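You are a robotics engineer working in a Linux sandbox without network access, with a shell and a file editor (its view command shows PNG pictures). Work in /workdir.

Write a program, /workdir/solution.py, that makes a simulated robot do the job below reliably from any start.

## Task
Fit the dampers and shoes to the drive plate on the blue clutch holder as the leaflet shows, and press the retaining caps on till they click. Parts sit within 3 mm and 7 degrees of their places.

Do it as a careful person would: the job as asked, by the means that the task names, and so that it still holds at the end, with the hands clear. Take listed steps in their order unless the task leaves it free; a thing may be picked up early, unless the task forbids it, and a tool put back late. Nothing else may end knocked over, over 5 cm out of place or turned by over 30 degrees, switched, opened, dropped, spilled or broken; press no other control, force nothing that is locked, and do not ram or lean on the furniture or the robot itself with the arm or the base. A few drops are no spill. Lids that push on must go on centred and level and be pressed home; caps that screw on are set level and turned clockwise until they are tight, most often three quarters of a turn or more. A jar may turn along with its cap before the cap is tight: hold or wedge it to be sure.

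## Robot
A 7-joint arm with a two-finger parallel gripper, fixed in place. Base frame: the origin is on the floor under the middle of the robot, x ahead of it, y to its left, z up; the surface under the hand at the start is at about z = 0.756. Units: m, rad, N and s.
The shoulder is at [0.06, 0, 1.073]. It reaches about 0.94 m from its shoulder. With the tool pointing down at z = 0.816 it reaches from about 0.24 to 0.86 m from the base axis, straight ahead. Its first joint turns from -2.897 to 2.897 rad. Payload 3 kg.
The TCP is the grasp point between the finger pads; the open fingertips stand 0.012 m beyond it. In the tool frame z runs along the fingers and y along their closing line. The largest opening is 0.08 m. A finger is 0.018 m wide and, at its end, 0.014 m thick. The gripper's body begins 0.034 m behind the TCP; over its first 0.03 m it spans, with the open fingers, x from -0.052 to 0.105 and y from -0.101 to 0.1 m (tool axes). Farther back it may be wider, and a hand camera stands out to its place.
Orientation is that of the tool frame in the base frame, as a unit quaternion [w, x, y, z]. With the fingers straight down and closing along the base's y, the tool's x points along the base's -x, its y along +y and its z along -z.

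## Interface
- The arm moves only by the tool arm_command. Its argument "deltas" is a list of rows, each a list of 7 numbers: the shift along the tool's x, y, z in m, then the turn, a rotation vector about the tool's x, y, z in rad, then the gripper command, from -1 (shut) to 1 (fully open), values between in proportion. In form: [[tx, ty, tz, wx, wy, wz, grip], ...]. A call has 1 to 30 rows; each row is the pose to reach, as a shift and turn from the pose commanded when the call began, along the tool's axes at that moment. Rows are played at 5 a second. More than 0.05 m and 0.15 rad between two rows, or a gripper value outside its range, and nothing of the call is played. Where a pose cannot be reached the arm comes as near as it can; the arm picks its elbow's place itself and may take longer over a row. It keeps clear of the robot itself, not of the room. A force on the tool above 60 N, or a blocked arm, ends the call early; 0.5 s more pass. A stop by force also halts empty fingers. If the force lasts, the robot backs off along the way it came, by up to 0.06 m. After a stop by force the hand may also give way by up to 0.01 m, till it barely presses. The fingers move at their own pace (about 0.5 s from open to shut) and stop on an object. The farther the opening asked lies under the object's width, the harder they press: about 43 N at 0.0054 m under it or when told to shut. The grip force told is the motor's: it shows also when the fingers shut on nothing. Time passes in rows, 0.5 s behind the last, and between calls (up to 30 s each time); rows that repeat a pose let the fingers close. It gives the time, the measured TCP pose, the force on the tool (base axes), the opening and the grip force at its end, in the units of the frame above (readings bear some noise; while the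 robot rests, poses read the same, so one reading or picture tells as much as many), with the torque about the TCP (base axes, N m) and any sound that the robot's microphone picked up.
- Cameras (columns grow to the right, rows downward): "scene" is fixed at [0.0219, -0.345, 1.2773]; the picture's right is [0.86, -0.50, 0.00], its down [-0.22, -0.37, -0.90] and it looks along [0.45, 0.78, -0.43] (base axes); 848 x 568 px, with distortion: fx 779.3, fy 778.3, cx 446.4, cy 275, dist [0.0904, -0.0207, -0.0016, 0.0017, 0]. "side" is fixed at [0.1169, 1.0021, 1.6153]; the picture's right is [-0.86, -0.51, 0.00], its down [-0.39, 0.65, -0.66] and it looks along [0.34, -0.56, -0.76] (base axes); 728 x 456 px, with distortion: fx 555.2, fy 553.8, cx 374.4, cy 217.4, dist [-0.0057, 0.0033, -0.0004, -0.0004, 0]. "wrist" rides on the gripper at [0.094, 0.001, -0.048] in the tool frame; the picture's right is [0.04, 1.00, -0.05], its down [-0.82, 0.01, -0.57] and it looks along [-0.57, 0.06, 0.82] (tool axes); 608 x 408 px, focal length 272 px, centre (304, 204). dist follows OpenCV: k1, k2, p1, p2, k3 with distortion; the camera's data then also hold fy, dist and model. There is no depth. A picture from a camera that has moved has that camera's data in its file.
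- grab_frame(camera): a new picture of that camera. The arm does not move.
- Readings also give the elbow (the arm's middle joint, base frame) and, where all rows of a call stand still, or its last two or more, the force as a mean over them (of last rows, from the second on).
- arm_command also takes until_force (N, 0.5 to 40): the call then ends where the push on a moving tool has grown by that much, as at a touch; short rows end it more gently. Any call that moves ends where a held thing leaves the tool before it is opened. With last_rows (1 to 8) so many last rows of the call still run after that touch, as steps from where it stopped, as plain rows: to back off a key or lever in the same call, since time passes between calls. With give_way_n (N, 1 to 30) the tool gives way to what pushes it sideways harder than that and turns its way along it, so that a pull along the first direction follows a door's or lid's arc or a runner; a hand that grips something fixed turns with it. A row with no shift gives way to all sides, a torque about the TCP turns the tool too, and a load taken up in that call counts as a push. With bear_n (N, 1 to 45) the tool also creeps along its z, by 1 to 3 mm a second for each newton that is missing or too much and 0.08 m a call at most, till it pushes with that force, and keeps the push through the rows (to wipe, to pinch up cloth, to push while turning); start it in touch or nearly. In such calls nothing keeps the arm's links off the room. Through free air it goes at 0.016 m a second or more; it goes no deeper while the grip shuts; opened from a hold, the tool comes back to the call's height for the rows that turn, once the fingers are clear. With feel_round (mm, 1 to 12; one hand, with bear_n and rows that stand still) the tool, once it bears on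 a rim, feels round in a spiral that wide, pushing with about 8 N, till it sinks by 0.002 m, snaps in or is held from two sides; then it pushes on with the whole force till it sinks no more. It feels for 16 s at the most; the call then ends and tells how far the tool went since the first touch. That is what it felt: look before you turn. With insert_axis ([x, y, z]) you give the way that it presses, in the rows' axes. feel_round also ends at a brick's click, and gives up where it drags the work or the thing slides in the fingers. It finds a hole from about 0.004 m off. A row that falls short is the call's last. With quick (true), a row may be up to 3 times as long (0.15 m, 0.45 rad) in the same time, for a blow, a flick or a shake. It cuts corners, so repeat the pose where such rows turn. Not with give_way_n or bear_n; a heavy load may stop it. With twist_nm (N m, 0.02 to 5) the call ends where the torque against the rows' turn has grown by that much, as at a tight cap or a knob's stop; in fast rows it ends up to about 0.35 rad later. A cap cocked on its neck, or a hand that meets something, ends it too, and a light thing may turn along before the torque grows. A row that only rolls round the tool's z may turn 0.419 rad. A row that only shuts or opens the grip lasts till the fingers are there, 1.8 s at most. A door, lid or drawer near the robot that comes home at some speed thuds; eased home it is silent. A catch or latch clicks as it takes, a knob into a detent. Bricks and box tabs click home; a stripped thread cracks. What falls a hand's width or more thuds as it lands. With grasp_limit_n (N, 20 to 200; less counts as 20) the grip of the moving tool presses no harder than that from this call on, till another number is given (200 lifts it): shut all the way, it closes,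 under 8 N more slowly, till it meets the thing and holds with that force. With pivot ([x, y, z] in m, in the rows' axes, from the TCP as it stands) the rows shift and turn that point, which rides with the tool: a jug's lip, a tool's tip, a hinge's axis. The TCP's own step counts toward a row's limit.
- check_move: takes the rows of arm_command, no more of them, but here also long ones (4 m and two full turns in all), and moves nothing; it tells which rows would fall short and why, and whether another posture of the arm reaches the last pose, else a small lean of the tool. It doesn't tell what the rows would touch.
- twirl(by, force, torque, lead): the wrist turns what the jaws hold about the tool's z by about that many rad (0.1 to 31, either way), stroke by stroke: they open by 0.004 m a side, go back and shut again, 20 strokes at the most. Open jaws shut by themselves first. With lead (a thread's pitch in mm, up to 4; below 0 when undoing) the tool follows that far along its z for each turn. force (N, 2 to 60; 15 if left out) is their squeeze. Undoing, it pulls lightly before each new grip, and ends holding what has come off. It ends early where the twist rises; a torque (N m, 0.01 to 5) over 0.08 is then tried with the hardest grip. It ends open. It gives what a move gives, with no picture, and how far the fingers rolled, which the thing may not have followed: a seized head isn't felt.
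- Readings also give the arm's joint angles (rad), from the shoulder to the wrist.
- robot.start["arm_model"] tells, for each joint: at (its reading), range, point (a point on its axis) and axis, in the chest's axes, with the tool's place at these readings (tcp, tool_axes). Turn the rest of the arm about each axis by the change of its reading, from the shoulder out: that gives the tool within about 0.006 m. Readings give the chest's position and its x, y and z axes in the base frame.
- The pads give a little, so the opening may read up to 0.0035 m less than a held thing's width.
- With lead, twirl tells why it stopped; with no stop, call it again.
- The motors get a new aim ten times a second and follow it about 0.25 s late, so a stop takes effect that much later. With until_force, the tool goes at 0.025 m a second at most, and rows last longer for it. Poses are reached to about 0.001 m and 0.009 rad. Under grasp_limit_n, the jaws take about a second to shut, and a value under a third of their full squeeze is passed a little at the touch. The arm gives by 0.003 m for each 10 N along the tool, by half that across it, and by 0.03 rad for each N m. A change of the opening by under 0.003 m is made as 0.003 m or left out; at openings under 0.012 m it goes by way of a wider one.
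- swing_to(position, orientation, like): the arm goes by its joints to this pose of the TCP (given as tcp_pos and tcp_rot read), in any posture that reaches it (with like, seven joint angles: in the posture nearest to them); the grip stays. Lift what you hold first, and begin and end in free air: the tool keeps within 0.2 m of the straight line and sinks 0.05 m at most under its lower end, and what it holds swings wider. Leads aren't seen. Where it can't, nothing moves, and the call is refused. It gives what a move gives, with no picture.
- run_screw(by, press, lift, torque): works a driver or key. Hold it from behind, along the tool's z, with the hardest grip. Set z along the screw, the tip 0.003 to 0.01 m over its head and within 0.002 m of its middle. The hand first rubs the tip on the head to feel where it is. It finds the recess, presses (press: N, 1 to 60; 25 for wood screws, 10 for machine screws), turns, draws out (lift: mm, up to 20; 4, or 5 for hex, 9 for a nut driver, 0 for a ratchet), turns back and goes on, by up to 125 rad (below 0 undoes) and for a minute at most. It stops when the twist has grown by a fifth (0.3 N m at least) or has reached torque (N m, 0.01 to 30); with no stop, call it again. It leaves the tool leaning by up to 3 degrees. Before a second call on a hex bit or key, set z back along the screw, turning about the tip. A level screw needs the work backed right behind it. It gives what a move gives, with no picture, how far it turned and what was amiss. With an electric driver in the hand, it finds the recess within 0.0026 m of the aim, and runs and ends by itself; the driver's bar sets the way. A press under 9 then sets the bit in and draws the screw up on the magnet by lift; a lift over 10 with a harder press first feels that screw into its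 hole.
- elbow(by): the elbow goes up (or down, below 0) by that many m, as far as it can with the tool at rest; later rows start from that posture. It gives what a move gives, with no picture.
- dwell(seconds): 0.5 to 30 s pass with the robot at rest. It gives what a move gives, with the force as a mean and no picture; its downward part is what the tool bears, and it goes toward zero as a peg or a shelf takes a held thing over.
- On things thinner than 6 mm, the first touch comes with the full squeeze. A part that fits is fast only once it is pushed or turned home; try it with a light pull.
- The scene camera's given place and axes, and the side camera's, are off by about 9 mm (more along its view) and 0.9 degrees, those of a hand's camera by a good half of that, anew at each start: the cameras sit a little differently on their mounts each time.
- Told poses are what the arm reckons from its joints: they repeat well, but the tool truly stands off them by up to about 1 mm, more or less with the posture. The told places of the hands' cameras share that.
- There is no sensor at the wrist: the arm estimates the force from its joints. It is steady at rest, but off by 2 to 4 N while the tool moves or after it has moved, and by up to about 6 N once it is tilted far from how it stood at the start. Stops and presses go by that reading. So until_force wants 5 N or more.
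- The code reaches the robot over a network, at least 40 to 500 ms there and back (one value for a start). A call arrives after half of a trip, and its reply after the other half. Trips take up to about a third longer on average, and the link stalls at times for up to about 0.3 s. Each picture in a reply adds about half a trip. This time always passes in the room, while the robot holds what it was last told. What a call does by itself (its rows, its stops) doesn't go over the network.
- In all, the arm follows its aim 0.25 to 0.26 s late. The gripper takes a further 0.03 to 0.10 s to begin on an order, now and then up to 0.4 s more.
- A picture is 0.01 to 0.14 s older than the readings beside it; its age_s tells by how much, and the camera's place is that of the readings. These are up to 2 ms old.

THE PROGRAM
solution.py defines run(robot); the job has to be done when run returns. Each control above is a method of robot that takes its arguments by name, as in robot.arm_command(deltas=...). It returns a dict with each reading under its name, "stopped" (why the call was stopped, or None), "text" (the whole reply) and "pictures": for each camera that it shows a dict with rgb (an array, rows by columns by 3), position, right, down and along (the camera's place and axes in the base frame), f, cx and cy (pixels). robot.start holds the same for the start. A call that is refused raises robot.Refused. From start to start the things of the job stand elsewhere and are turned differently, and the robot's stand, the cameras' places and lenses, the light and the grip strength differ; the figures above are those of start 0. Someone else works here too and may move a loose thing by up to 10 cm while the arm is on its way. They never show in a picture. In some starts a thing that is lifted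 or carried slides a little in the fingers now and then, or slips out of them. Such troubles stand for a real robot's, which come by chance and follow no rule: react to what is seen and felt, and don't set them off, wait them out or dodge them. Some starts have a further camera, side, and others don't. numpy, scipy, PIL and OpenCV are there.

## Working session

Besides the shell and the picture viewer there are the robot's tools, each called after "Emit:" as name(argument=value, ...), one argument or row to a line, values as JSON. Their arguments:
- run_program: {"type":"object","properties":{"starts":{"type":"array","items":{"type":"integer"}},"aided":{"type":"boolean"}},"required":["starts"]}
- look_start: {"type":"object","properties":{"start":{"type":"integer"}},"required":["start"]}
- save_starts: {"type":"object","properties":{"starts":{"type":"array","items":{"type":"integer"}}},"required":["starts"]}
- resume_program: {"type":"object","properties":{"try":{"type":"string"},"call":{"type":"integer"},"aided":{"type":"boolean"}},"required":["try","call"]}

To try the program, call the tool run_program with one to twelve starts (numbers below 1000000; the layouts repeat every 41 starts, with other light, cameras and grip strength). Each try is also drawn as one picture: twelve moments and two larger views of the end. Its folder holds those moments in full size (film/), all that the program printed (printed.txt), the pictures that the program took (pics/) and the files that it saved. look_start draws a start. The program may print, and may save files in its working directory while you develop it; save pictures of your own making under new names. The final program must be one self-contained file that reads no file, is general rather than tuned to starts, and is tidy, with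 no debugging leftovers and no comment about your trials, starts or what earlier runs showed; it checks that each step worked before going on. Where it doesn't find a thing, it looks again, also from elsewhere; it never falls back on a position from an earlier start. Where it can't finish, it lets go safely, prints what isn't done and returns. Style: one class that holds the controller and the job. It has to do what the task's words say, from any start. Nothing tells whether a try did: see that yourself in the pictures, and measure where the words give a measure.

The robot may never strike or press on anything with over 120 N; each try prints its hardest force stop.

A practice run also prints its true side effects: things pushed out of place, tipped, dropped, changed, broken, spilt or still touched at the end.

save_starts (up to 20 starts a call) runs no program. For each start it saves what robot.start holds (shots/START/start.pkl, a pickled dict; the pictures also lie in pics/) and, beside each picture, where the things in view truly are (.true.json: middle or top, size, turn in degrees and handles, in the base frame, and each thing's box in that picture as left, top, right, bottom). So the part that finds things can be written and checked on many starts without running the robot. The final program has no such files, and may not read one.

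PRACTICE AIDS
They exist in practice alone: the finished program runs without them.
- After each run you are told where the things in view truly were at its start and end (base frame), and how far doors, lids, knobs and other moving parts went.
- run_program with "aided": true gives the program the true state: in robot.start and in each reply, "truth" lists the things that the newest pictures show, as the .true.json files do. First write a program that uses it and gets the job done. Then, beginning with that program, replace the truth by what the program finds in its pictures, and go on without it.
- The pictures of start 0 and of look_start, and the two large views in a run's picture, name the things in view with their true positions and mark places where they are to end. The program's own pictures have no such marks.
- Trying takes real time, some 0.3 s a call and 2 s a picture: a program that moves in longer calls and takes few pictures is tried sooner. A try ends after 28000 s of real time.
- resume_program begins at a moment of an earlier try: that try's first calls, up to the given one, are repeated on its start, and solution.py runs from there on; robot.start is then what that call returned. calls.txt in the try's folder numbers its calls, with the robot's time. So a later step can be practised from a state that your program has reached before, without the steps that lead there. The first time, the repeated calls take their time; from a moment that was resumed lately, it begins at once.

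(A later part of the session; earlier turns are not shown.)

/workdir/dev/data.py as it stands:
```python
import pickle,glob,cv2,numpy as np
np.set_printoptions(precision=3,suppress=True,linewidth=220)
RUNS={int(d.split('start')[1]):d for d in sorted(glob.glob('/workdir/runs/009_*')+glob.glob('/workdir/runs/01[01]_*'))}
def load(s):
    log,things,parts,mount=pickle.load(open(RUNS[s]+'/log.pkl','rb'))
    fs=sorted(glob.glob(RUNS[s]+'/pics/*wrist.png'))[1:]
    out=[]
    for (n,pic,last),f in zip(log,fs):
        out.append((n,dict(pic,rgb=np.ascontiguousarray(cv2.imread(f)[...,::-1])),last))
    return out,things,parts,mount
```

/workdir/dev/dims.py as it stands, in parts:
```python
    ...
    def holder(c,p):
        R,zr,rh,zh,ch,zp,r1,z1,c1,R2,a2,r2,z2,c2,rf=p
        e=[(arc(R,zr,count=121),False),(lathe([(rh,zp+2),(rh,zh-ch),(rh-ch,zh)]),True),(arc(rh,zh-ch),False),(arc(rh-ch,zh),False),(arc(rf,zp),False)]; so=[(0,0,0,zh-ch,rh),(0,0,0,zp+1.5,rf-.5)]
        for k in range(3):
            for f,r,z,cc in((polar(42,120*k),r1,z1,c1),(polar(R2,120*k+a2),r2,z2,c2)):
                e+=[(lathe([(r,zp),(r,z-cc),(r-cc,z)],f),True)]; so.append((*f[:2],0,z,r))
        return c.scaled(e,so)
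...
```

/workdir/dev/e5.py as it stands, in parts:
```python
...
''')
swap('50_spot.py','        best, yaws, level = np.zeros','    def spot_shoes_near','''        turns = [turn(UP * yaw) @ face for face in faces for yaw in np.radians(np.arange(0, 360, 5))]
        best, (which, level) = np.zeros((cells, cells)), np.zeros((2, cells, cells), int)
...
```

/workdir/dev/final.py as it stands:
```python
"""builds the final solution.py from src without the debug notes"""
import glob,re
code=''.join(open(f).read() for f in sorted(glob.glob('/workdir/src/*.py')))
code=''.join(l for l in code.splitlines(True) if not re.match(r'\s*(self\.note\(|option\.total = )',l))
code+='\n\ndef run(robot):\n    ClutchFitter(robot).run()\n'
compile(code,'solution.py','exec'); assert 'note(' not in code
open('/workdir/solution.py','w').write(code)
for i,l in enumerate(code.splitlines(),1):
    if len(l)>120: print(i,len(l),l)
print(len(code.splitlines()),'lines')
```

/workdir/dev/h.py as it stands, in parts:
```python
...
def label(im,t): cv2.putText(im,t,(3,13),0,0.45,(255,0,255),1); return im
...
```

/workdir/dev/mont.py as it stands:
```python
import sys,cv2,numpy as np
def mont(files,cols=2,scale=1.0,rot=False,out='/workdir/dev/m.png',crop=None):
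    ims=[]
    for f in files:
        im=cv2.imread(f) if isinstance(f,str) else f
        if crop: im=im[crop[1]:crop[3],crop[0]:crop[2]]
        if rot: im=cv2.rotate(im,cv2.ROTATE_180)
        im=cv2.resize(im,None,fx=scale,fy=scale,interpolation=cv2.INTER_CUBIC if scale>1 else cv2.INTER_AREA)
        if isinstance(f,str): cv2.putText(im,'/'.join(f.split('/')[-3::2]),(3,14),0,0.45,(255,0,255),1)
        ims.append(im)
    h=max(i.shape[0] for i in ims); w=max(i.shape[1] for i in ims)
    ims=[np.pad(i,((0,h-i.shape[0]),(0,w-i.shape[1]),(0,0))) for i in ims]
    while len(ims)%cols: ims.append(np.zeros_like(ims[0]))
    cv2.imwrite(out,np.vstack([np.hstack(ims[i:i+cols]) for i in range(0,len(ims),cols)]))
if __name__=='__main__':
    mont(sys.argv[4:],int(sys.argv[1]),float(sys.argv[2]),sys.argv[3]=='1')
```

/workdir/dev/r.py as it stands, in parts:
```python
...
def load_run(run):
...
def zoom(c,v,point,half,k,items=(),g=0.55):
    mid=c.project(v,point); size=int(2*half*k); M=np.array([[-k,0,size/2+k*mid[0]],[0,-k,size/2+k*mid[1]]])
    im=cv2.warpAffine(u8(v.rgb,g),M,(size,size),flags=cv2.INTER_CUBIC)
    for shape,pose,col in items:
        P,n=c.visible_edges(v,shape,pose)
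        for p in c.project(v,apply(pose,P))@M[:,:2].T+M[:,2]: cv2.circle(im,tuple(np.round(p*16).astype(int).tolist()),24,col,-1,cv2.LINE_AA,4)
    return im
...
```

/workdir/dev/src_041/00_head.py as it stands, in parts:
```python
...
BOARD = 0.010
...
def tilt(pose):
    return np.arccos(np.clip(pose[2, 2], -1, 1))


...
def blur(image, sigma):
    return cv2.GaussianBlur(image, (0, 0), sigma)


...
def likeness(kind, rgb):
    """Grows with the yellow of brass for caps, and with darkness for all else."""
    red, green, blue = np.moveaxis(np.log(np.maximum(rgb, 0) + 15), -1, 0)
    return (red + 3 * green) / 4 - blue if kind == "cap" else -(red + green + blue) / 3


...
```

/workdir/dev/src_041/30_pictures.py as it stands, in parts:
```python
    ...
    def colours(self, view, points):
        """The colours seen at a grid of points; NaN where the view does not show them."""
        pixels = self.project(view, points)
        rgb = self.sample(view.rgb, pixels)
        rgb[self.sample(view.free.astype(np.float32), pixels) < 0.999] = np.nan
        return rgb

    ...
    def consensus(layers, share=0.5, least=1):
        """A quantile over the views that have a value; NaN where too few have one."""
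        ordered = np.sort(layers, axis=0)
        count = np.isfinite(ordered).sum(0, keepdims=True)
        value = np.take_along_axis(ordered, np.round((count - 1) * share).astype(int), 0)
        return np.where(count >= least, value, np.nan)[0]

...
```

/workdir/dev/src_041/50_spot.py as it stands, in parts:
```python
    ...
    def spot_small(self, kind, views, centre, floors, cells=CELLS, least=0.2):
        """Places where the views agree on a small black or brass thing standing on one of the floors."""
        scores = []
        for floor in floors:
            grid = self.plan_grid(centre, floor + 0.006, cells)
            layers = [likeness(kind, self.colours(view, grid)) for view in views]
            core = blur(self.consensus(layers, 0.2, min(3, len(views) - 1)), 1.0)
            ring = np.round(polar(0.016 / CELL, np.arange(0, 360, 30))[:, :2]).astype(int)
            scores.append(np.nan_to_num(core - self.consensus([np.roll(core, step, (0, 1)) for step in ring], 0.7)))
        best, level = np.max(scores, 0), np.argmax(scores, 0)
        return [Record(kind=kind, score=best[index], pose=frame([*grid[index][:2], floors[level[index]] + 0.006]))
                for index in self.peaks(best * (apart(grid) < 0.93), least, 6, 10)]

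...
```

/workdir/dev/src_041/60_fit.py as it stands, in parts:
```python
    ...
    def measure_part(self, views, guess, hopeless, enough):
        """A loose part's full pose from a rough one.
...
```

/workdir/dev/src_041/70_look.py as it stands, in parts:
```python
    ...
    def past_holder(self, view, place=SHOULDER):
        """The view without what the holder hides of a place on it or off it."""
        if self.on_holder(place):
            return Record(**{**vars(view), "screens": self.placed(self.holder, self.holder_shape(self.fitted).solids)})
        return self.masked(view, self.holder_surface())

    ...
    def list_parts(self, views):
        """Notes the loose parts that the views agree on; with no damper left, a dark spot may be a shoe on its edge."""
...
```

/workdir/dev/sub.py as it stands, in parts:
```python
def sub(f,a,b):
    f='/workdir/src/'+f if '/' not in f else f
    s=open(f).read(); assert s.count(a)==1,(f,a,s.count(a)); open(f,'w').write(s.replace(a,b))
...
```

```bash
cd /workdir; python dev/final.py; for s in 52871 350 391; do echo == $s; grep -E "cap" runs/042_start$s/notes.txt | grep -E "list|examine|fallen|etback" | awk '{k=$2 $3 $6 $7; if (c[k]++<3) print}' | head -50; done; cat src/90_job.py
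```

```text
1559 lines
== 52871
71 list cap 0.35526174 0.64 [0.566 0.535 0.767] 0.00
71 list cap 0.33796737 0.54 [0.483 0.466 0.767] 0.00
71 list cap 0.20659254 0.20 [0.549 0.65  0.762] 0.00
506 examine cap 0.77 [0.566 0.535 0.766] 0.00 #65
576 examine cap 0.79 [0.483 0.465 0.767] 0.00 #72
661 list cap 0.21988526 0.24 [0.549 0.646 0.769] 0.00
764 list cap 0.22270934 0.23 [0.549 0.65  0.762] 0.00
867 list cap 0.2143244 0.22 [0.549 0.65  0.761] 0.00
1274 list cap 0.21832737 0.18 [0.548 0.647 0.767] 0.00
1472 list cap 0.22111176 0.21 [0.55  0.646 0.768] 0.00
1571 list cap 0.21480905 0.24 [0.55  0.65  0.762] 0.00
1671 list cap 0.21282676 0.20 [0.549 0.647 0.767] 0.00
1872 list cap 0.21608205 0.21 [0.551 0.648 0.764] 0.00
1972 list cap 0.21939015 0.24 [0.551 0.649 0.761] 0.00
2075 list cap 0.21431834 0.21 [0.55  0.647 0.766] 0.00
2278 list cap 0.21523058 0.22 [0.55  0.65  0.761] 0.00
2381 list cap 0.2163285 0.23 [0.55  0.65  0.762] 0.00
2483 list cap 0.22101434 0.20 [0.548 0.65  0.762] 0.00
== 350
65 list cap 0.62165844 0.71 [0.566 0.536 0.768] 0.00
65 list cap 0.593988 0.68 [0.484 0.467 0.767] 0.00
65 list cap 0.5866468 0.53 [0.483 0.526 0.76 ] 14.86
65 list cap 0.2782162 0.52 [0.482 0.524 0.761] 0.00
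65 list cap 0.24419974 0.68 [0.484 0.467 0.767] 0.00
436 examine cap 0.84 [0.566 0.536 0.767] 0.00 #65
486 examine cap 0.84 [0.484 0.467 0.767] 0.00 #72
548 examine cap 0.70 [0.481 0.525 0.759] 86.93 #79
563 examine cap 0.63 [0.481 0.526 0.759] 87.81 #81
581 examine cap 0.74 [0.481 0.525 0.76 ] 87.16 #83
596 examine cap 0.67 [0.481 0.526 0.759] 87.11 #85
648 examine cap 0.29 [0.654 0.377 0.768] 56.58 #88
664 examine cap -0.23 [0.651 0.373 0.759] 90.76 #90
702 list cap 0.7765186 0.75 [0.663 0.379 0.757] 180.00
721 examine cap 0.85 [0.663 0.379 0.757] 180.00 #102
734 examine cap 0.87 [0.663 0.378 0.757] 180.00 #104
776 examine cap 0.69 [0.707 0.286 0.759] 90.03 #107
791 examine cap 0.75 [0.707 0.286 0.759] 89.55 #109
831 examine cap 0.80 [0.706 0.287 0.757] 0.00 #112
== 391
63 list cap 0.49011862 0.68 [0.566 0.536 0.767] 0.00
63 list cap 0.46641505 0.61 [0.483 0.466 0.767] 0.00
503 examine cap 0.79 [0.566 0.536 0.767] 0.00 #70
575 examine cap 0.79 [0.484 0.466 0.767] 0.00 #77
658 list cap 0.41476777 0.74 [0.47  0.531 0.757] 180.00
675 examine cap 0.82 [0.47  0.531 0.757] 180.00 #94
688 examine cap 0.79 [0.47  0.531 0.757] 180.00 #96
728 examine cap 0.84 [0.643 0.368 0.76 ] 113.26 #99
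744 examine cap 0.79 [0.643 0.368 0.76 ] 113.47 #101
805 examine cap 0.83 [0.647 0.36  0.758] 0.00 #104

    # ------------------------------------------------------------------ handling parts

    def open_stations(self, kind):
        return [station for station in range(3) if (kind, station) not in self.fitted]

    def strike_off(self, part):
        self.loose = [other for other in self.loose if other is not part]

    def candidates(self, kind):
        return sorted((part for part in self.loose if part.kind == kind), key=BY_SCORE, reverse=True)

    def next_part(self, kind):
        """Measures the likeliest loose part of a kind; if the list fails, searches the bench and the holder."""
        needed, on_holder = len(self.open_stations(kind)), False
        for stage in range(3):
            if stage == 1:
                self.look_over_bench()
            if stage and not on_holder and (stage == 2 or len(self.candidates(kind)) < needed):
                self.look_over_holder(kind)
                on_holder = True
            for part in sorted(self.candidates(kind)[:needed + 2 * (stage > 0)], key=attrgetter("tries")):
                part.tries += 1
                seen = self.examine(part)
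                if seen is not None:
                    part.pose = seen.pose
                    return part
                self.strike_off(part)
        raise RuntimeError(f"no loose {kind} is to be seen")

    def plan_grasp(self, part):
        """The best grasp of a part; setbacks allow tighter ones, and every third has a cramped part nudged."""
        obstacles = self.obstacles(without=part)
        foot = apply(part.pose, self.surface(self.part_shape(part.kind)))[:, 2].min()
        obstacles = obstacles[obstacles[:, 2] > foot + 0.004]
        if part.kind == "shoe":
            options = self.face_grasps(part) if self.on_edge(part) else self.shoe_grasps(part)
        else:
            options = self.small_grasps(part)
        if self.setbacks % 3 < 2:
            return self.choose(options, obstacles, limit=7 + 5 * self.setbacks)
        with suppress(LookupError):
            return self.choose(options, obstacles, limit=4)
        self.nudge(part, obstacles)
        raise RuntimeError(f"the {part.kind} had to be nudged")

    @staticmethod
    def on_edge(part):
        return part.kind == "shoe" and abs(part.pose[2, 2]) < 0.6

    def nudge(self, part, obstacles):
        """Draws a part toward more room under the fingertips."""
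        centre, points = part.pose[:3, 3], apply(part.pose, self.surface(self.part_shape(part.kind)))
        around, shares = cKDTree(obstacles[:, :2]), np.linspace(0, 1, 5)[:, None]

        def room(way):
            gaps = around.query((points[:, None] + shares * way)[..., :2])[0].min(0)
            return np.sqrt(gaps.clip(0, 0.012)).sum() + 0.3 * way @ heading(azimuth(centre))

        way = max(polar(0.018, np.arange(0, 360, 15)), key=room)
        spots = points[points[:, 2] > points[:, 2].max() - 0.003]
        options = [Record(pose=frame(spot + FINGERTIP * UP, hand(yaw)), cost=50 * apart(spot, centre), width=0)
                   for spot in [spots.mean(0), *spots] for yaw in azimuth(centre) + np.arange(-1.5, 3.2, 0.3)]
        taller = obstacles[obstacles[:, 2] > spots[0][2] - 0.001]
        pose = self.choose(options, np.vstack(taller[:, None] - shares * np.r_[way, 0])).pose
        self.grip(0)
        self.travel(shifted(pose, 0.03 * UP))
        self.lower(-0.035 * UP, 5)
        self.note("nudge", way / MM, (self.pose[:3, 3] - pose[:3, 3]) / MM, (pose[:3, 3] - centre) / MM, self.force)
        self.move(shifted(self.aim, way), 0.002)
        self.move(shifted(self.aim, 0.035 * UP), 0.005)
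        part.pose, part.score, self.blocks = shifted(part.pose, 0.7 * way), 1, []

    def pick(self, part):
        """Takes a part up, after a last look, and checks by the opening and by sight that it is held."""
        shape, grasp = self.part_shape(part.kind, part.pose), self.plan_grasp(part)
        self.note("grasp", grasp.cost, grasp.total, np.degrees(self.posture(grasp.pose)[3:]), grasp.ready)
        self.width = grasp.width
        self.travel(shifted(grasp.pose, 0.03 * grasp.away))
        view = self.past_holder(self.snap(), part.pose[:3, 3])
        seen = self.fit([view], shape, part.pose, [0.002, 0.002, 0, 0, 0, 0, 0])
        self.note("hover", seen.score, (seen.pose[:3, 3] - part.pose[:3, 3]) / MM, shown=(view, shape, seen.pose))
        if seen.score < 0.3 and len(self.visible_edges(view, shape, part.pose)[0]) > 25:
            raise RuntimeError(f"the {part.kind} is no longer where it was")
        goal = (seen.pose @ inv(part.pose) @ grasp.pose)[:3, 3]
        for short in (0.005, 0):
            if not self.lower(goal + short * grasp.away - self.pose[:3, 3], 7):
                self.note("touch", (self.pose[:3, 3] - goal) / MM, self.force)
                if (self.pose[:3, 3] - goal) @ grasp.away > grasp.spare:
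                    self.remember_block(goal + 0.004 * UP)
                    raise RuntimeError(f"something is in the way to the {part.kind}")
                self.move(shifted(self.aim, 0.001 * UP))
                break
        self.grip(0, 20 if part.kind == "damper" else 200)
        self.note("grip", self.opening / MM, (grasp.width - grasp.gap) / MM, (self.pose[:3, 3] - goal) / MM)
        give = 0.007 if part.kind == "damper" else 0.0055
        if not -give < self.opening - (grasp.width - grasp.gap) < 0.0035:
            self.grip(grasp.width)
            raise RuntimeError(f"the fingers missed the {part.kind}")
        self.strike_off(part)
        self.blocks = []
        self.held = Record(kind=part.kind, grip=inv(self.pose) @ seen.pose, ready=grasp.ready,
                           opening=self.opening, tries=0)
        self.move(shifted(self.aim, 0.012 * grasp.away), 0.004, 0)
        self.move(shifted(self.aim, 0.025 * UP), 0.012)
        if grasp.ready:
            taken = self.held.grip
            self.measure_held(self.snap())
            if self.held.grip[2, 3] > taken[2, 3] + 0.0035:
                self.put_at(shifted(seen.pose @ inv(self.held.grip), 0.001 * UP))
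                raise RuntimeError(f"the {part.kind} slid in the fingers and was put back")

    def remember_block(self, goal):
        """Notes the places of the fingertips as obstacles."""
        tips = box([0], (-self.width / 2 - 0.007, self.width / 2 + 0.007), [FINGERTIP - 0.002])
        self.blocks.append(self.with_room(apply(frame(goal, self.pose), tips), 0.003))

    def holding(self):
        """Whether the part is still between the fingers; if it fell, the bench has to be surveyed anew."""
        if self.held is not None and self.opening < self.held.opening - 0.005:
            self.held, self.loose = None, []
        return self.held is not None

    def match_held_shoe(self, view):
        """Seeks the held shoe near where it was and, failing that, wherever it may have slid to."""
        shape, axes, results = self.part_shape("shoe"), view.tool[:3, :3], []
        farther = box(np.linspace(-0.008, 0.008, 5), [0], (0, 0.004, 0.008))
        for shifts, reach in (([0 * UP], (4, 1, 4)), (farther, (2, 1, 3))):
            starts = [view.tool @ frame(shift, turn([0, pitch, 0])) @ self.held.grip
                      for shift in shifts for pitch in (-0.2, -0.1, 0, 0.1, 0.2)]
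            starts = [self.slide([view], shape, start, reach, axes) for start in starts] + [view.tool @ self.held.grip]
            results += [self.fit([view], shape, start, [0.002] * 3 + [0.05] * 3 + [0], axes=axes) for start in starts]
            if max(map(BY_SCORE, results)) > 0.76:
                break
        return max(results, key=BY_SCORE)

    def match_held_small(self, view):
        """Seeks a cap, or a damper that the grip has squashed, along the pads' groove."""
        held, axes = self.held, view.tool[:3, :3]
        view, shape = Record(**{**vars(view), "free": np.ones_like(view.free)}), self.part_shape(held.kind)
        squash = min(1, self.opening / (2 * RADIUS["damper"] * self.scale * MM)) if held.kind == "damper" else 1
        shape.edges = [(line * [1, squash, 1], body) for line, body in shape.edges]
        start = self.slide([view], shape, view.tool @ frame(held.grip[2, 3] * UP, DOWNWARD), (0, 2, 6), axes)
        return self.fit([view], shape, start, [0, 0.002, 0.002, 0, 0, 0, 0], axes=axes)

    def measure_held(self, view):
        """Finds how the part sits between the fingers; one that sits badly is no longer ready to be fitted."""
        if not self.holding():
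            raise RuntimeError("the part slipped out of the fingers")
        held = self.held
        result = self.match_held_shoe(view) if held.kind == "shoe" else self.match_held_small(view)
        self.note("held", result.score, (inv(view.tool) @ result.pose)[:3, 3] / MM, np.degrees(rotvec(inv(view.tool) @ result.pose @ inv(held.grip))) * (held.kind == "shoe"), self.opening / MM, shown=(view, self.part_shape(held.kind), result.pose))
        if result.score > 0.4:
            held.grip = inv(view.tool) @ result.pose
        depth = HEIGHT[held.kind] / 2 * self.scale * MM - apply(inv(held.grip), FINGERTIP * UP)[2]
        held.ready &= result.score > 0.4 and depth > 0.0035

    def release(self, beside_hub=False):
        """Opens the fingers a little, draws them up, and shuts them to feel that the part has stayed behind.

        A finger between a shoe and the hub first moves inward, off the shoe; the holder yields to it.
        """
        self.grip(self.opening + 0.008)
        if beside_hub:
            inward = (self.holder - self.aim)[:3, 3] * [1, 1, 0] / apart(self.holder[:3, 3], self.aim[:3, 3])
            self.move(shifted(self.aim, 0.0012 * inward), 0.0005)
            self.holder = shifted(self.holder, 0.003 * inward)
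        self.move(shifted(self.aim, 0.016 * UP), 0.004, 0)
        self.move(shifted(self.aim, 0.024 * UP), 0.012)
        self.grip(0, 20)
        self.note("released", self.opening / MM)
        if self.opening > 0.005:
            self.held.ready = False
            raise RuntimeError(f"the {self.held.kind} clung to a finger")
        self.held = None

    def set_down(self):
        """Puts the held part well within bare bench, as upright as the hand's lean allows, to take it anew."""
        held, options = self.held, []
        axis, points = held.grip[:3, 2], apply(held.grip, self.surface(self.part_shape(held.kind)))
        lowest = np.vstack([points, box((-0.009, 0.009), [0], [FINGERTIP]), (-0.056, 0, -0.047),
                            box([0], (-0.106, 0.106), [-0.034])])
        if held.kind == "shoe" and abs(axis[1]) > 0.8:
            leans = [(0, 0.56 * np.sign(axis[1]))]
        else:
            pitch = self.righting_pitch(held.kind, axis)[0]
            leans = [(pitch, 0), (pitch - np.clip(pitch, -0.1, 0.1), 0)]
        for spot in self.free_spots[apart(self.free_spots, self.holder[:3, 3]) > 0.14]:
            cost = 2 * apart(spot, self.pose[:3, 3]) + 20 * max(abs(apart(spot) - 0.57) - 0.13, 0)
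            cost -= 0.05 * (apart(self.free_spots, spot) < 0.05).sum()
            for side, (eased, lean) in itertools.product(np.arange(-1.8, 3.5, 0.45), enumerate(leans)):
                rotation = hand(azimuth(spot) + side, *lean)
                place = spot - rotation @ held.grip[:3, 3]
                place[2] = self.bench - (lowest @ rotation[2]).min() + 0.001
                options.append(Record(pose=frame(place, rotation), cost=cost + 0.2 * abs(side) + 2 * eased,
                                      width=self.opening + (0.004 if lean[1] else 0.03)))
        chosen = self.choose(options, self.obstacles(room=0.003))
        self.note("set down", chosen.cost, chosen.total, chosen.pose[:3, 3], np.degrees(self.posture(chosen.pose)[3:]), (chosen.pose @ held.grip)[2, 2])
        self.put_at(chosen.pose)

    def put_at(self, goal):
        """Lowers the tool to a pose and lets go; a shoe that leans there falls toward the hand, onto its face."""
        self.travel(shifted(goal, 0.035 * UP))
        if not self.lower(-0.035 * UP, 6):
            self.note("touch", (self.pose[:3, 3] - goal[:3, 3]) / MM, self.force)
            self.move(shifted(self.aim, 0.001 * UP))
        part = Record(kind=self.held.kind, pose=goal @ self.held.grip, score=1, tries=0)
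        if self.on_edge(part):
            by_faces = abs(self.held.grip[1, 2]) > 0.8
            self.grip(self.opening + 0.005 if by_faces else 0.06)
            self.move(shifted(self.aim, 0.01 * UP * (not by_faces) - 0.02 * self.aim[:3, 2]), 0.003)
            part.pose = frame([*self.pose[:2, 3] + 0.01 * self.pose[:2, 2], self.bench + 0.007])
        self.release()
        self.loose.append(part)

    # ------------------------------------------------------------------ fitting parts

    def plan_fitting(self):
        """The open station and the tool's pose at which the held part is seated there."""
        held, options = self.held, []
        solids = self.holder_shape(self.fitted).solids
        for station in self.open_stations(held.kind):
            seat = self.seat(held.kind, station)
            others = solids[apart(solids[:, :3], seat[:3, 3]) > 0.012]
            for spin in [0] if held.kind == "shoe" else np.radians(np.arange(0, 360, 15)):
                local = seat @ frame(rotation=turn(spin * UP)) @ inv(held.grip)
                hidden = self.hidden(arc(0.005, 0, seat[:3, 3]), apply(local, self.mount[:3, 3]), others).mean()
                pose = self.holder @ local
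                options.append(Record(pose=shifted(pose, 0.03 * UP * (held.kind == "shoe")), station=station,
                                      seat=local @ held.grip, width=self.opening + 0.008,
                                      cost=0.3 * abs(self.posture(pose)[3]) + hidden * (held.kind != "shoe")))
        obstacles = self.obstacles()
        return self.choose(options, obstacles[obstacles[:, 2] > (self.holder @ seat)[2, 3] + 0.007])

    def sight(self, plan):
        """The tool's pose that seats the held part, from one picture of the part and its pin."""
        kind, view = self.held.kind, self.snap()
        self.measure_held(view)
        view = self.past_held(view)
        if not self.track_holder(view):
            self.rise()
            self.find_holder(self.holder[:3, 3])
            raise RuntimeError("the holder was not where it had been")
        if not self.held.ready:
            raise RuntimeError(f"the {kind} sits badly between the fingers")
        shape = self.pin_shape(kind, plan.station)
        pin = self.fit([view], shape, self.holder, [0.0007, 0.0007, 0, 0, 0, 0, 0], FINE[1:])
        self.note("pin", pin.score, view.tool[:3, :3].T @ (pin.pose[:3, 3] - self.holder[:3, 3]) / MM, shown=(view, self.pin_shape(kind, plan.station), pin.pose))
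        return pin.pose @ plan.seat @ inv(self.held.grip)

    def wiggle(self, pivot=None):
        """Under a light push, moves the held part in a small spiral, or swings it about a pivot."""
        way = []
        for share in np.linspace(0, 1, 24, endpoint=False):
            shift = polar(0.0022 * min(1, 0.3 + share), 1080 * share)
            step = frame(shift) if pivot is None else pivot @ frame(rotation=turn(20 * shift[0] * UP)) @ inv(pivot)
            way.append(step @ self.aim)
        self.play([shifted(pose, -0.003 * UP) for pose in [*way, self.aim]])
        self.note("wiggled", self.force)

    def slide_on(self, goal, ledge, pivot):
        """Lines the part up above its pin and works it down as long as it gives.

        True if it gets to its seat, or a shoe as far as the hub lets the inner finger go.
        """
        self.move(frame(self.aim[:3, 3], goal))
        for height in (0.004, 0.0025, 0.0015):
            self.move(shifted(self.aim, goal[:3, 3] + (ledge + height) * UP - self.pose[:3, 3]))
        shoe, height = self.held.kind == "shoe", np.inf
        lowest = max(goal[2, 3], self.holder[2, 3] + shoe * (HUB.top * self.scale * MM - 0.005))
        while self.holding():
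            self.lower((lowest - self.pose[2, 3]) * UP, 7, 0.002)
            self.note("lowered", (self.pose[:3, 3] - goal[:3, 3]) / MM, ledge / MM, self.force)
            before, height = height, self.pose[2, 3]
            if height < lowest + 0.0032 or height > before - 0.001:
                return height < lowest + 0.0032
            self.wiggle(pivot if shoe and height - goal[2, 3] < (HEIGHT["damper"] + 2) * self.scale * MM else None)
        raise RuntimeError("the part slipped out of the fingers")

    def thread(self, plan):
        """Brings the held part down over its pin, and a shoe also over its damper."""
        kind = self.held.kind
        ledge = ((PEG if kind == "damper" else PIVOT).top + HEIGHT[kind] / 2) * self.scale * MM - plan.seat[2, 3]
        self.travel(shifted(self.holder @ plan.seat @ inv(self.held.grip), 0.045 * UP))
        goal = self.sight(plan)
        for offset in [0 * UP, 0 * UP, *polar(0.0015, np.arange(0, 720, 144))]:
            self.move(shifted(goal, (ledge + 0.012) * UP), 0.006)
            goal = self.sight(plan)
            if self.slide_on(shifted(goal, offset), ledge, self.holder @ self.seat("cap", plan.station)):
                return
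        self.held.ready = False
        raise RuntimeError(f"the {kind} does not go onto its pin")

    def fit_held(self):
        """Carries the held part to the holder, seats it and checks it."""
        kind = self.held.kind
        plan = self.plan_fitting()
        self.thread(plan)
        if kind == "cap":
            self.press(48, until_click=True)
        self.release(beside_hub=kind == "shoe")
        self.make_sure(kind, plan.station)

    def press(self, force, until_click=False):
        """Bears down in steps, yielding to side forces, and eases off again."""
        start, idle = self.aim, self.force
        for _ in range(int(force / 3) + 4):
            if until_click and self.clicked or self.force[2] > force:
                break
            side = (self.force - idle) * [1, 1, 0]
            if not self.play([shifted(self.aim, 0.0001 * side - 0.0016 * UP)] * 2):
                break
        self.note("pressed", self.clicked, self.force, (self.pose[:3, 3] - start[:3, 3]) / MM, (self.aim[:3, 3] - start[:3, 3]) / MM)
        self.move(frame([*start[:2, 3], self.pose[2, 3]], start), 0.004)

    def height_over_seat(self, kind, station):
        """How far a part on its pin stands above its seat; None if it is not on the pin."""
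        shape, seat = self.part_shape(kind), self.seat(kind, station)
        for side in (None, 0, 1.0, -1.0):
            place = apply(self.holder, seat[:3, 3] * [0.5, 0.5, 1])
            view = self.snap() if side is None else self.look_at(place, azimuth(place) + side, 0.135, 0.65)
            if not self.track_holder(view):
                self.find_holder(self.holder[:3, 3])
                continue
            start = self.slide([view], shape, shifted(self.holder @ seat, 0.008 * UP), (0, 0, 9))
            result = self.fit([view], shape, start, [0.0001, 0.0001, 0.002, 0, 0, 0.01, 0])
            bare = 0.5 if kind == "shoe" else self.agreement([view], self.pin_shape(kind, station), self.holder)[0]
            self.note("seated", kind, result.score, bare, (result.pose[:3, 3] - (self.holder @ seat)[:3, 3]) / MM, shown=(view, shape, result.pose))
            if result.score > max(0.25, bare):
                return result.pose[2, 3] - (self.holder @ seat)[2, 3]
        return None

    def drive_home(self, kind, station):
        """Pushes a part down, ever harder, for as long as it stands proud; False if it does not end up home."""
        height = self.height_over_seat(kind, station)
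        for force in (50, 54) if kind == "cap" else (15, 30, 45):
            if height is None or (self.clicked if kind == "cap" else height < 0.002):
                return height is not None
            self.tamp(kind, station, height, force)
            height = self.height_over_seat(kind, station)
        return height is not None and (self.clicked or height < (0.001 if kind == "cap" else 0.003))

    def make_sure(self, kind, station):
        """Counts a part on its pin as fitted once it is seen, and a cap also heard, to be home."""
        home = False
        self.fitted.append((kind, station))
        try:
            home = self.drive_home(kind, station)
        finally:
            if not home:
                self.fitted.remove((kind, station))
                self.loose = []
        if not home:
            raise RuntimeError(f"the {kind} is not home on its pin")
        self.setbacks = 0

    def tamp(self, kind, station, height, force):
        """Presses on a part with the fingertips."""
        pin = self.seat("cap" if kind == "shoe" else kind, station)[:3, 3]
        top = self.seat(kind, station)[2, 3] + HEIGHT[kind] / 2 * self.scale * MM
        place = apply(self.holder, [*pin[:2], top + FINGERTIP])
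        width = 0.012 if kind == "shoe" else 0
        options = [Record(pose=frame(place, hand(azimuth(place) + side)), cost=abs(side) / 3, width=width)
                   for side in np.arange(-1.5, 1.6, 0.25)]
        obstacles = self.obstacles()
        around = (apart(obstacles[:, :3], place) > 0.009) & (obstacles[:, 2] > place[2] - FINGERTIP + 0.001)
        pose = self.choose(options, obstacles[around]).pose
        self.grip(width)
        self.travel(shifted(pose, (height + 0.025) * UP))
        self.lower(-(height + 0.025) * UP, 6)
        self.press(force, until_click=kind == "cap")
        self.move(shifted(self.aim, 0.035 * UP), 0.01)

    # ------------------------------------------------------------------ the job

    def rise(self):
        self.move(shifted(self.aim, max(0.0, self.bench + 0.115 - self.aim[2, 3]) * UP), 0.01)

    def fit_next(self, kind):
        """Fits one part, or moves it to where it can be taken better."""
        self.clicked = False
        if not self.holding():
            part = self.next_part(kind)
            if self.station_of(part) is not None:
                self.strike_off(part)
                self.make_sure(kind, self.station_of(part))
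                return
            self.pick(part)
        self.held.tries += 1
        if self.held.ready and self.held.tries <= 3:
            self.fit_held()
        else:
            self.set_down()

    def attempt(self, step, *arguments):
        """Runs a step; after a setback it raises the hand and gives False."""
        try:
            step(*arguments)
            return True
        except (RuntimeError, LookupError, ValueError, cv2.error, self.robot.Refused) as setback:
            print(f"Setback: {setback}.")
            self.note("SETBACK", setback)
            self.setbacks += 1
            if step != self.rise:
                self.attempt(self.rise)
            return False

    def withdraw(self):
        """Puts down what is still held and takes the hand well clear of the work."""
        for _ in range(3):
            if self.holding():
                self.attempt(self.set_down)
        self.attempt(self.rise)
        bearing = azimuth(self.aim[:3, 3])
        self.travel(frame([*(SHOULDER + 0.4 * heading(bearing))[:2], self.bench + 0.3], hand(bearing)))

    def run(self):
        if any(self.attempt(self.take_stock) for _ in range(3)):
            for kind in KINDS:
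                for _ in range(22):
                    if self.open_stations(kind):
                        self.attempt(self.fit_next, kind)
                if self.open_stations(kind):
                    break
        self.attempt(self.withdraw)
        missing = [f"{len(self.open_stations(kind))} {kind}(s)" for kind in KINDS if self.open_stations(kind)]
        print(f"Not done: {', '.join(missing)} not fitted." if missing else "All dampers, shoes and caps are fitted.")
```

```bash
cd /workdir/dev; cat h.py; sed -n '/^576/,/^790/p' ../runs/042_start52871/notes.txt | head -60; cat > q23.py <<'E'
from r import *
np.set_printoptions(precision=3,suppress=True,linewidth=200)
at=load_run('042_start52871')
for i,s in enumerate(at.S[75:130],75): print(i,round(s['time']),s['pose'][:3,3],end=' | ')
E
python q23.py
```

```text
import sys,glob,time,types; sys.path.insert(0,'/workdir/dev')
from data import *
from mont import mont
code=''.join(open(f).read() for f in sorted(glob.glob('/workdir/src/*.py')))
open('/workdir/dev/sol.py','w').write(code)
import sol; from sol import *
def make(s,cal=True):
    L,things,parts,mount=load(s)
    c=object.__new__(ClutchFitter); c.mount=mount; c.fix=np.eye(4); c.calibrated=False; c.opening=0.08; c.bench=0.756; c.scale=1.0
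    V={}
    for n,p,l in L: V.setdefault(n,[]).append(c.make_view(p))
    if cal:
        f=f'/workdir/dev/cache/{s}.pkl'
        try: c.fix,c.bench,c.cloud=pickle.load(open(f,'rb'))
        except FileNotFoundError:
            c.cloud=c.calibrate(V['find']+V['survey']+V['cal']); pickle.dump((c.fix,c.bench,c.cloud),open(f,'wb'))
        c.calibrated=True; V={}
        for n,p,l in L: V.setdefault(n,[]).append(c.make_view(p))
    return c,V,things,parts
def u8(rgb,g=1.0): return np.ascontiguousarray((255*(np.nan_to_num(rgb).clip(0,255)/255)**g).astype(np.uint8)[...,::-1])
def draw(c,v,shape,pose,k=4,pad=12,size=None):
    P,n=c.visible_edges(v,shape,pose); al=c.project(v,apply(pose,np.vstack([e for e,_ in shape.edges])))
    lo=(al.min(0)-pad); hi=(al.max(0)+pad); mid=(lo+hi)/2
    if size: k=size/max(hi-lo)
    else: size=int(max(hi-lo)*k)
    M=np.array([[k,0,size/2-k*mid[0]],[0,k,size/2-k*mid[1]]])
    im=cv2.warpAffine(u8(v.rgb,0.7),M,(size,size),flags=cv2.INTER_CUBIC)
    if len(P):
      for p in c.project(v,apply(pose,P))@M[:,:2].T+M[:,2]: cv2.circle(im,tuple(np.round(p*16).astype(int).tolist()),10,(0,0,255),-1,cv2.LINE_AA,4)
    return np.ascontiguousarray(im[::-1,::-1])
def label(im,t): cv2.putText(im,t,(3,13),0,0.45,(255,0,255),1); return im
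NAME={'rubber damper':'damper','retaining cap':'cap','clutch shoe':'shoe'}
576 examine cap 0.79 [0.483 0.465 0.767] 0.00 #72
576 grasp 0.00 0.00 [-1.9  0.   0. ] True
580 hover 0.72 [-0. -0. -0.] #73
586 grip 13.60 15.39 [-0.1 -0.2 -0.4]
589 held 0.60 [-0.  -0.2  8.3] [ 0. -0. -0.] 13.60 #74
594 held 0.59 [-0.  -0.1  8.2] [ 0. -0.  0.] 13.60 #75
594 track 0.85 [-0.1 -0.5  0. ] 0.03 #75
594 pin 0.21 [-0.1  0.   0. ] #75
597 held 0.67 [-0.  -0.1  8. ] [-0. -0. -0.] 13.60 #76
597 track 0.81 [-0.1 -0.1  0. ] -0.01 #76
597 pin 0.40 [0.1 0.2 0. ] #76
607 felt [0.  0.1 2.7] [-2.1 -0.2  0.4]
608 lowered [-0.1  0.3  2.4] 8.10 [-3.  -1.6  5.1]
617 pressed True [-4.6 -4.7 20.9] [ 0.999 -0.478  0.941] [ -0.7  -1.5 -11.2]
627 released 0.00
627 track 0.86 [-0.1 -0.1  0. ] 0.07 #77
627 seated cap 0.73 -0.16 [-0.   0.   0.3] #77
661 map 
661 list cap 0.21988526 0.24 [0.549 0.646 0.769] 0.00
697 holder 0.82 1.03
697 SETBACK no loose cap is to be seen
764 map 
764 list cap 0.22270934 0.23 [0.549 0.65  0.762] 0.00
799 holder 0.83 1.03
799 SETBACK no loose cap is to be seen
867 list cap 0.2143244 0.22 [0.549 0.65  0.761] 0.00
903 holder 0.83 1.03
903 SETBACK no loose cap is to be seen
1003 holder 0.82 1.03
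1003 SETBACK no loose cap is to be seen
1070 map 
1070 list cap 0.21958703 0.22 [0.549 0.65  0.762] 0.00
1106 holder 0.82 1.03
1106 SETBACK no loose cap is to be seen
1173 map 
1173 list cap 0.22286971 0.22 [0.549 0.65  0.762] 0.00
1208 holder 0.82 1.03
1208 SETBACK no loose cap is to be seen
1274 list cap 0.21832737 0.18 [0.548 0.647 0.767] 0.00
1310 holder 0.82 1.03
1310 SETBACK no loose cap is to be seen
1408 holder 0.82 1.03
1408 SETBACK no loose cap is to be seen
1472 map 
1472 list cap 0.22111176 0.21 [0.55  0.646 0.768] 0.00
1508 holder 0.83 1.03
1508 SETBACK no loose cap is to be seen
1571 map 
1571 list cap 0.21480905 0.24 [0.55  0.65  0.762] 0.00
1607 holder 0.83 1.03
1607 SETBACK no loose cap is to be seen
1671 list cap 0.21282676 0.20 [0.549 0.647 0.767] 0.00
1707 holder 0.83 1.03
1707 SETBACK no loose cap is to be seen
1806 holder 0.82 1.03
1806 SETBACK no loose cap is to be seen
1872 map 
1872 list cap 0.21608205 0.21 [0.551 0.648 0.764] 0.00
1907 holder 0.82 1.03
1907 SETBACK no loose cap is to be seen
75 594 [0.428 0.621 0.864] | 76 598 [0.428 0.621 0.838] | 77 627 [0.427 0.62  0.859] | 78 633 [0.107 0.576 1.05 ] | 79 636 [0.241 0.55  1.051] | 80 639 [0.364 0.492 1.051] | 81 642 [0.471 0.408 1.051] | 82 645 [0.555 0.3   1.051] | 83 648 [0.71  0.395 1.05 ] | 84 652 [0.6   0.535 1.051] | 85 655 [0.46  0.646 1.051] | 86 658 [0.297 0.722 1.05 ] | 87 662 [0.122 0.757 1.051] | 88 675 [0.43  0.569 0.873] | 89 679 [0.445 0.585 0.896] | 90 684 [0.408 0.561 0.89 ] | 91 688 [0.418 0.579 0.882] | 92 693 [0.391 0.594 0.886] | 93 697 [0.397 0.573 0.873] | 94 736 [0.108 0.577 1.051] | 95 739 [0.241 0.55  1.051] | 96 742 [0.364 0.492 1.051] | 97 745 [0.471 0.407 1.051] | 98 748 [0.555 0.3   1.051] | 99 751 [0.71  0.395 1.051] | 100 754 [0.6   0.535 1.051] | 101 758 [0.459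 0.646 1.051] | 102 761 [0.297 0.722 1.051] | 103 764 [0.122 0.757 1.051] | 104 777 [0.431 0.568 0.873] | 105 782 [0.445 0.585 0.895] | 106 786 [0.409 0.561 0.889] | 107 791 [0.417 0.58  0.882] | 108 795 [0.391 0.595 0.886] | 109 800 [0.397 0.573 0.872] | 110 839 [-0.052  0.596  1.051] | 111 842 [0.084 0.607 1.051] | 112 845 [0.22  0.586 1.051] | 113 848 [0.348 0.535 1.05 ] | 114 851 [0.461 0.457 1.05 ] | 115 854 [0.561 0.572 1.05 ] | 116 857 [0.42  0.669 1.05 ] | 117 861 [0.26  0.733 1.051] | 118 864 [0.091 0.759 1.05 ] | 119 867 [-0.08   0.746  1.051] | 120 881 [0.428 0.57  0.873] | 121 886 [0.443 0.586 0.895] | 122 890 [0.406 0.562 0.889] | 123 895 [0.415 0.581 0.883] | 124 899 [0.389 0.595 0.887] | 125 904 [0.395 0.574 0.873] | 126 941 [0.288 0.563 1.051] | 127 944 [0.409 0.498 1.051] | 128 947 [0.511 0.407 1.05 ] | 129 950 [0.591 0.295 1.05 ] | 
```

```bash
cd /workdir/dev; cat > q23.py <<'E'
from r import *
np.set_printoptions(precision=3,suppress=True,linewidth=200)
at=load_run('042_start52871')
c=at(88)[0]; c.setbacks=0; c.blocks=[]
P=np.array([.468,.531,.757]); T=[]
for i in range(78,94):
    v=at(i)[1]; w=c.past_holder(v)
    im=zoom(c,v,P,45,2.6,g=0.8); w2=Record(**{**vars(w),'rgb':np.dstack([w.free*255.]*3).astype(np.float32)})
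    m=zoom(c,w2,P,45,2.6)[...,0]>128; e=cv2.morphologyEx(m.astype(np.uint8),cv2.MORPH_GRADIENT,np.ones((2,2)))>0; im[e]=(0,0,255)
    y=likeness('cap',c.colours(w,P[None,None]))[0,0]
    T.append(label(im,'%d %.2f'%(i,y)))
cv2.imwrite('m.png',np.vstack([np.hstack(T[i:i+4]) for i in range(0,16,4)]))
W=[c.past_holder(at(i)[1]) for i in range(78,88)]
for g in c.spot_small('cap',W,c.holder[:3,3],c.bench+np.array([0,BOARD]),least=0.05): print(g.score,g.pose[:3,3])
E
python q23.py; grep -n "def holder_surface" -A12 ../src/80_plan.py
```

```text
0.21352598 [0.542 0.654 0.767]
0.16601937 [0.556 0.652 0.757]
0.16487312 [0.418 0.836 0.757]
0.15751803 [0.426 0.784 0.757]
0.15002906 [0.436 0.762 0.767]
0.14722502 [0.436 0.776 0.757]
0.14311627 [0.34  0.71  0.757]
0.14284477 [0.424 0.82  0.767]
0.13020885 [0.546 0.642 0.767]
0.12709936 [0.574 0.632 0.757]
14:    def holder_surface(self):
15-        rings = [lathe([(PLATE.radius + 2, z) for z in (8, 22, PLATE.top - 2)])]
16-        rings += [arc(HUB.radius, z, count=13) for z in np.arange(PLATE.top + 6, HUB.top, 6)]
17-        rings += [arc(pin.radius, z, polar(pin.circle, pin.angle + 120 * station), count=9)
18-                  for pin in (PIVOT, PEG) for station in range(3) for z in np.arange(PLATE.top + 6, pin.top, 6)]
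19-        rims = self.surface(self.holder_shape(self.fitted))
20-        return apply(self.holder, np.vstack([np.vstack(rings) * self.scale * MM, rims]))
21-
22-    def obstacles(self, room=0.0, without=None):
23-        groups = [self.scenery, *self.blocks]
24-        groups += [self.with_room(apply(part.pose, self.surface(self.part_shape(part.kind))), 0.002)
25-                   for part in self.loose if part is not without]
26-        if self.holder is not None:
```

View /workdir/dev/m.png

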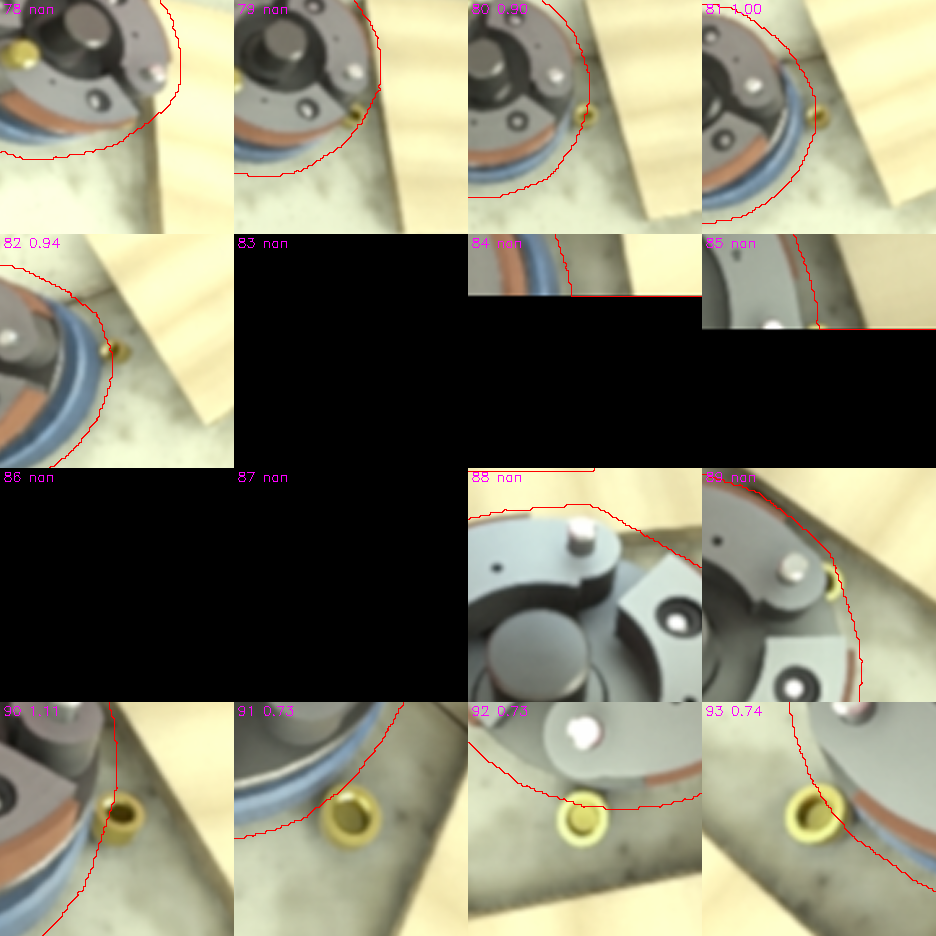

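```bash
cd /workdir/dev; cat sub.py; cat > p1.py <<'E'
from sub import *
sub('50_spot.py',"""            core = blur(self.consensus(layers, 0.2, min(3, len(views) - 1)), 1.0)
""","""            core = self.consensus(layers, 0.2, min(3, len(views) - 1))
            seen = np.isfinite(core)
            core = blur(np.nan_to_num(core), 1.0) / np.where(seen, blur(seen.astype(np.float32), 1.0), np.nan)
""")
E
python p1.py; cat > q24.py <<'E'
from r import *
np.set_printoptions(precision=3,suppress=True,linewidth=200)
at=load_run('042_start52871')
c=at(88)[0]; c.setbacks=0; c.blocks=[]
W=[c.past_holder(at(i)[1]) for i in range(78,88)]
for g in c.spot_small('cap',W,c.holder[:3,3],c.bench+np.array([0,BOARD]),least=0.15): print(g.score,g.pose[:3,3])
c.note=lambda n,*a,**k: print(n,*[np.round(x,3) if not isinstance(x,str) else x for x in a])
c.list_parts([at(i)[1] for i in range(78,88)])
print('close')
W=[c.past_holder(at(i)[1]) for i in range(88,94)]
for g in c.spot_small('cap',W,c.holder[:3,3],c.bench+np.array([0,BOARD]),110,least=0.1):
    p=c.measure_part(W,g,.25,.54); print(g.score,g.pose[:3,3],p.score,p.pose[:3,3],np.degrees(tilt(p.pose)))
E
python q24.py
```

```text
def sub(f,a,b):
    f='/workdir/src/'+f if '/' not in f else f
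    s=open(f).read(); assert s.count(a)==1,(f,a,s.count(a)); open(f,'w').write(s.replace(a,b))
def swap(f,start,end,b):
    f='/workdir/src/'+f
    s=open(f).read(); i=s.index(start); j=s.index(end,i+1) if end else len(s); open(f,'w').write(s[:i]+b+s[j:])
0.4889452 [0.47  0.532 0.757]
0.21352598 [0.542 0.654 0.767]
0.16601937 [0.556 0.652 0.757]
0.16487312 [0.418 0.836 0.757]
0.15751803 [0.426 0.784 0.757]
0.15002906 [0.436 0.762 0.767]
list cap 0.434 0.614 [0.467 0.532 0.758] 0.0
list cap 0.22 0.238 [0.549 0.646 0.769] 0.0
close
0.49466836 [0.466 0.532 0.757] 0.7618392246162019 [0.467 0.531 0.757] 180.0
0.23583682 [0.524 0.666 0.757] 0.13540021251229678 [0.529 0.663 0.758] 0.0
0.21833567 [0.522 0.654 0.767] 0.13626869871201416 [0.529 0.663 0.758] 0.0
0.18871832 [0.514 0.678 0.757] -0.2897755063291806 [0.507 0.671 0.748] 0.0
0.1542793 [0.512 0.662 0.767] 0.06826477437405973 [0.519 0.661 0.769] 0.0
0.13786952 [0.346 0.684 0.757] -0.017267722527957663 [0.354 0.691 0.755] 0.0
0.10157588 [0.386 0.656 0.757] -0.09564119132085779 [0.378 0.651 0.76 ] 180.0
0.10013491 [0.504 0.686 0.767] 0.1475362324133152 [0.506 0.694 0.76 ] 0.0
```

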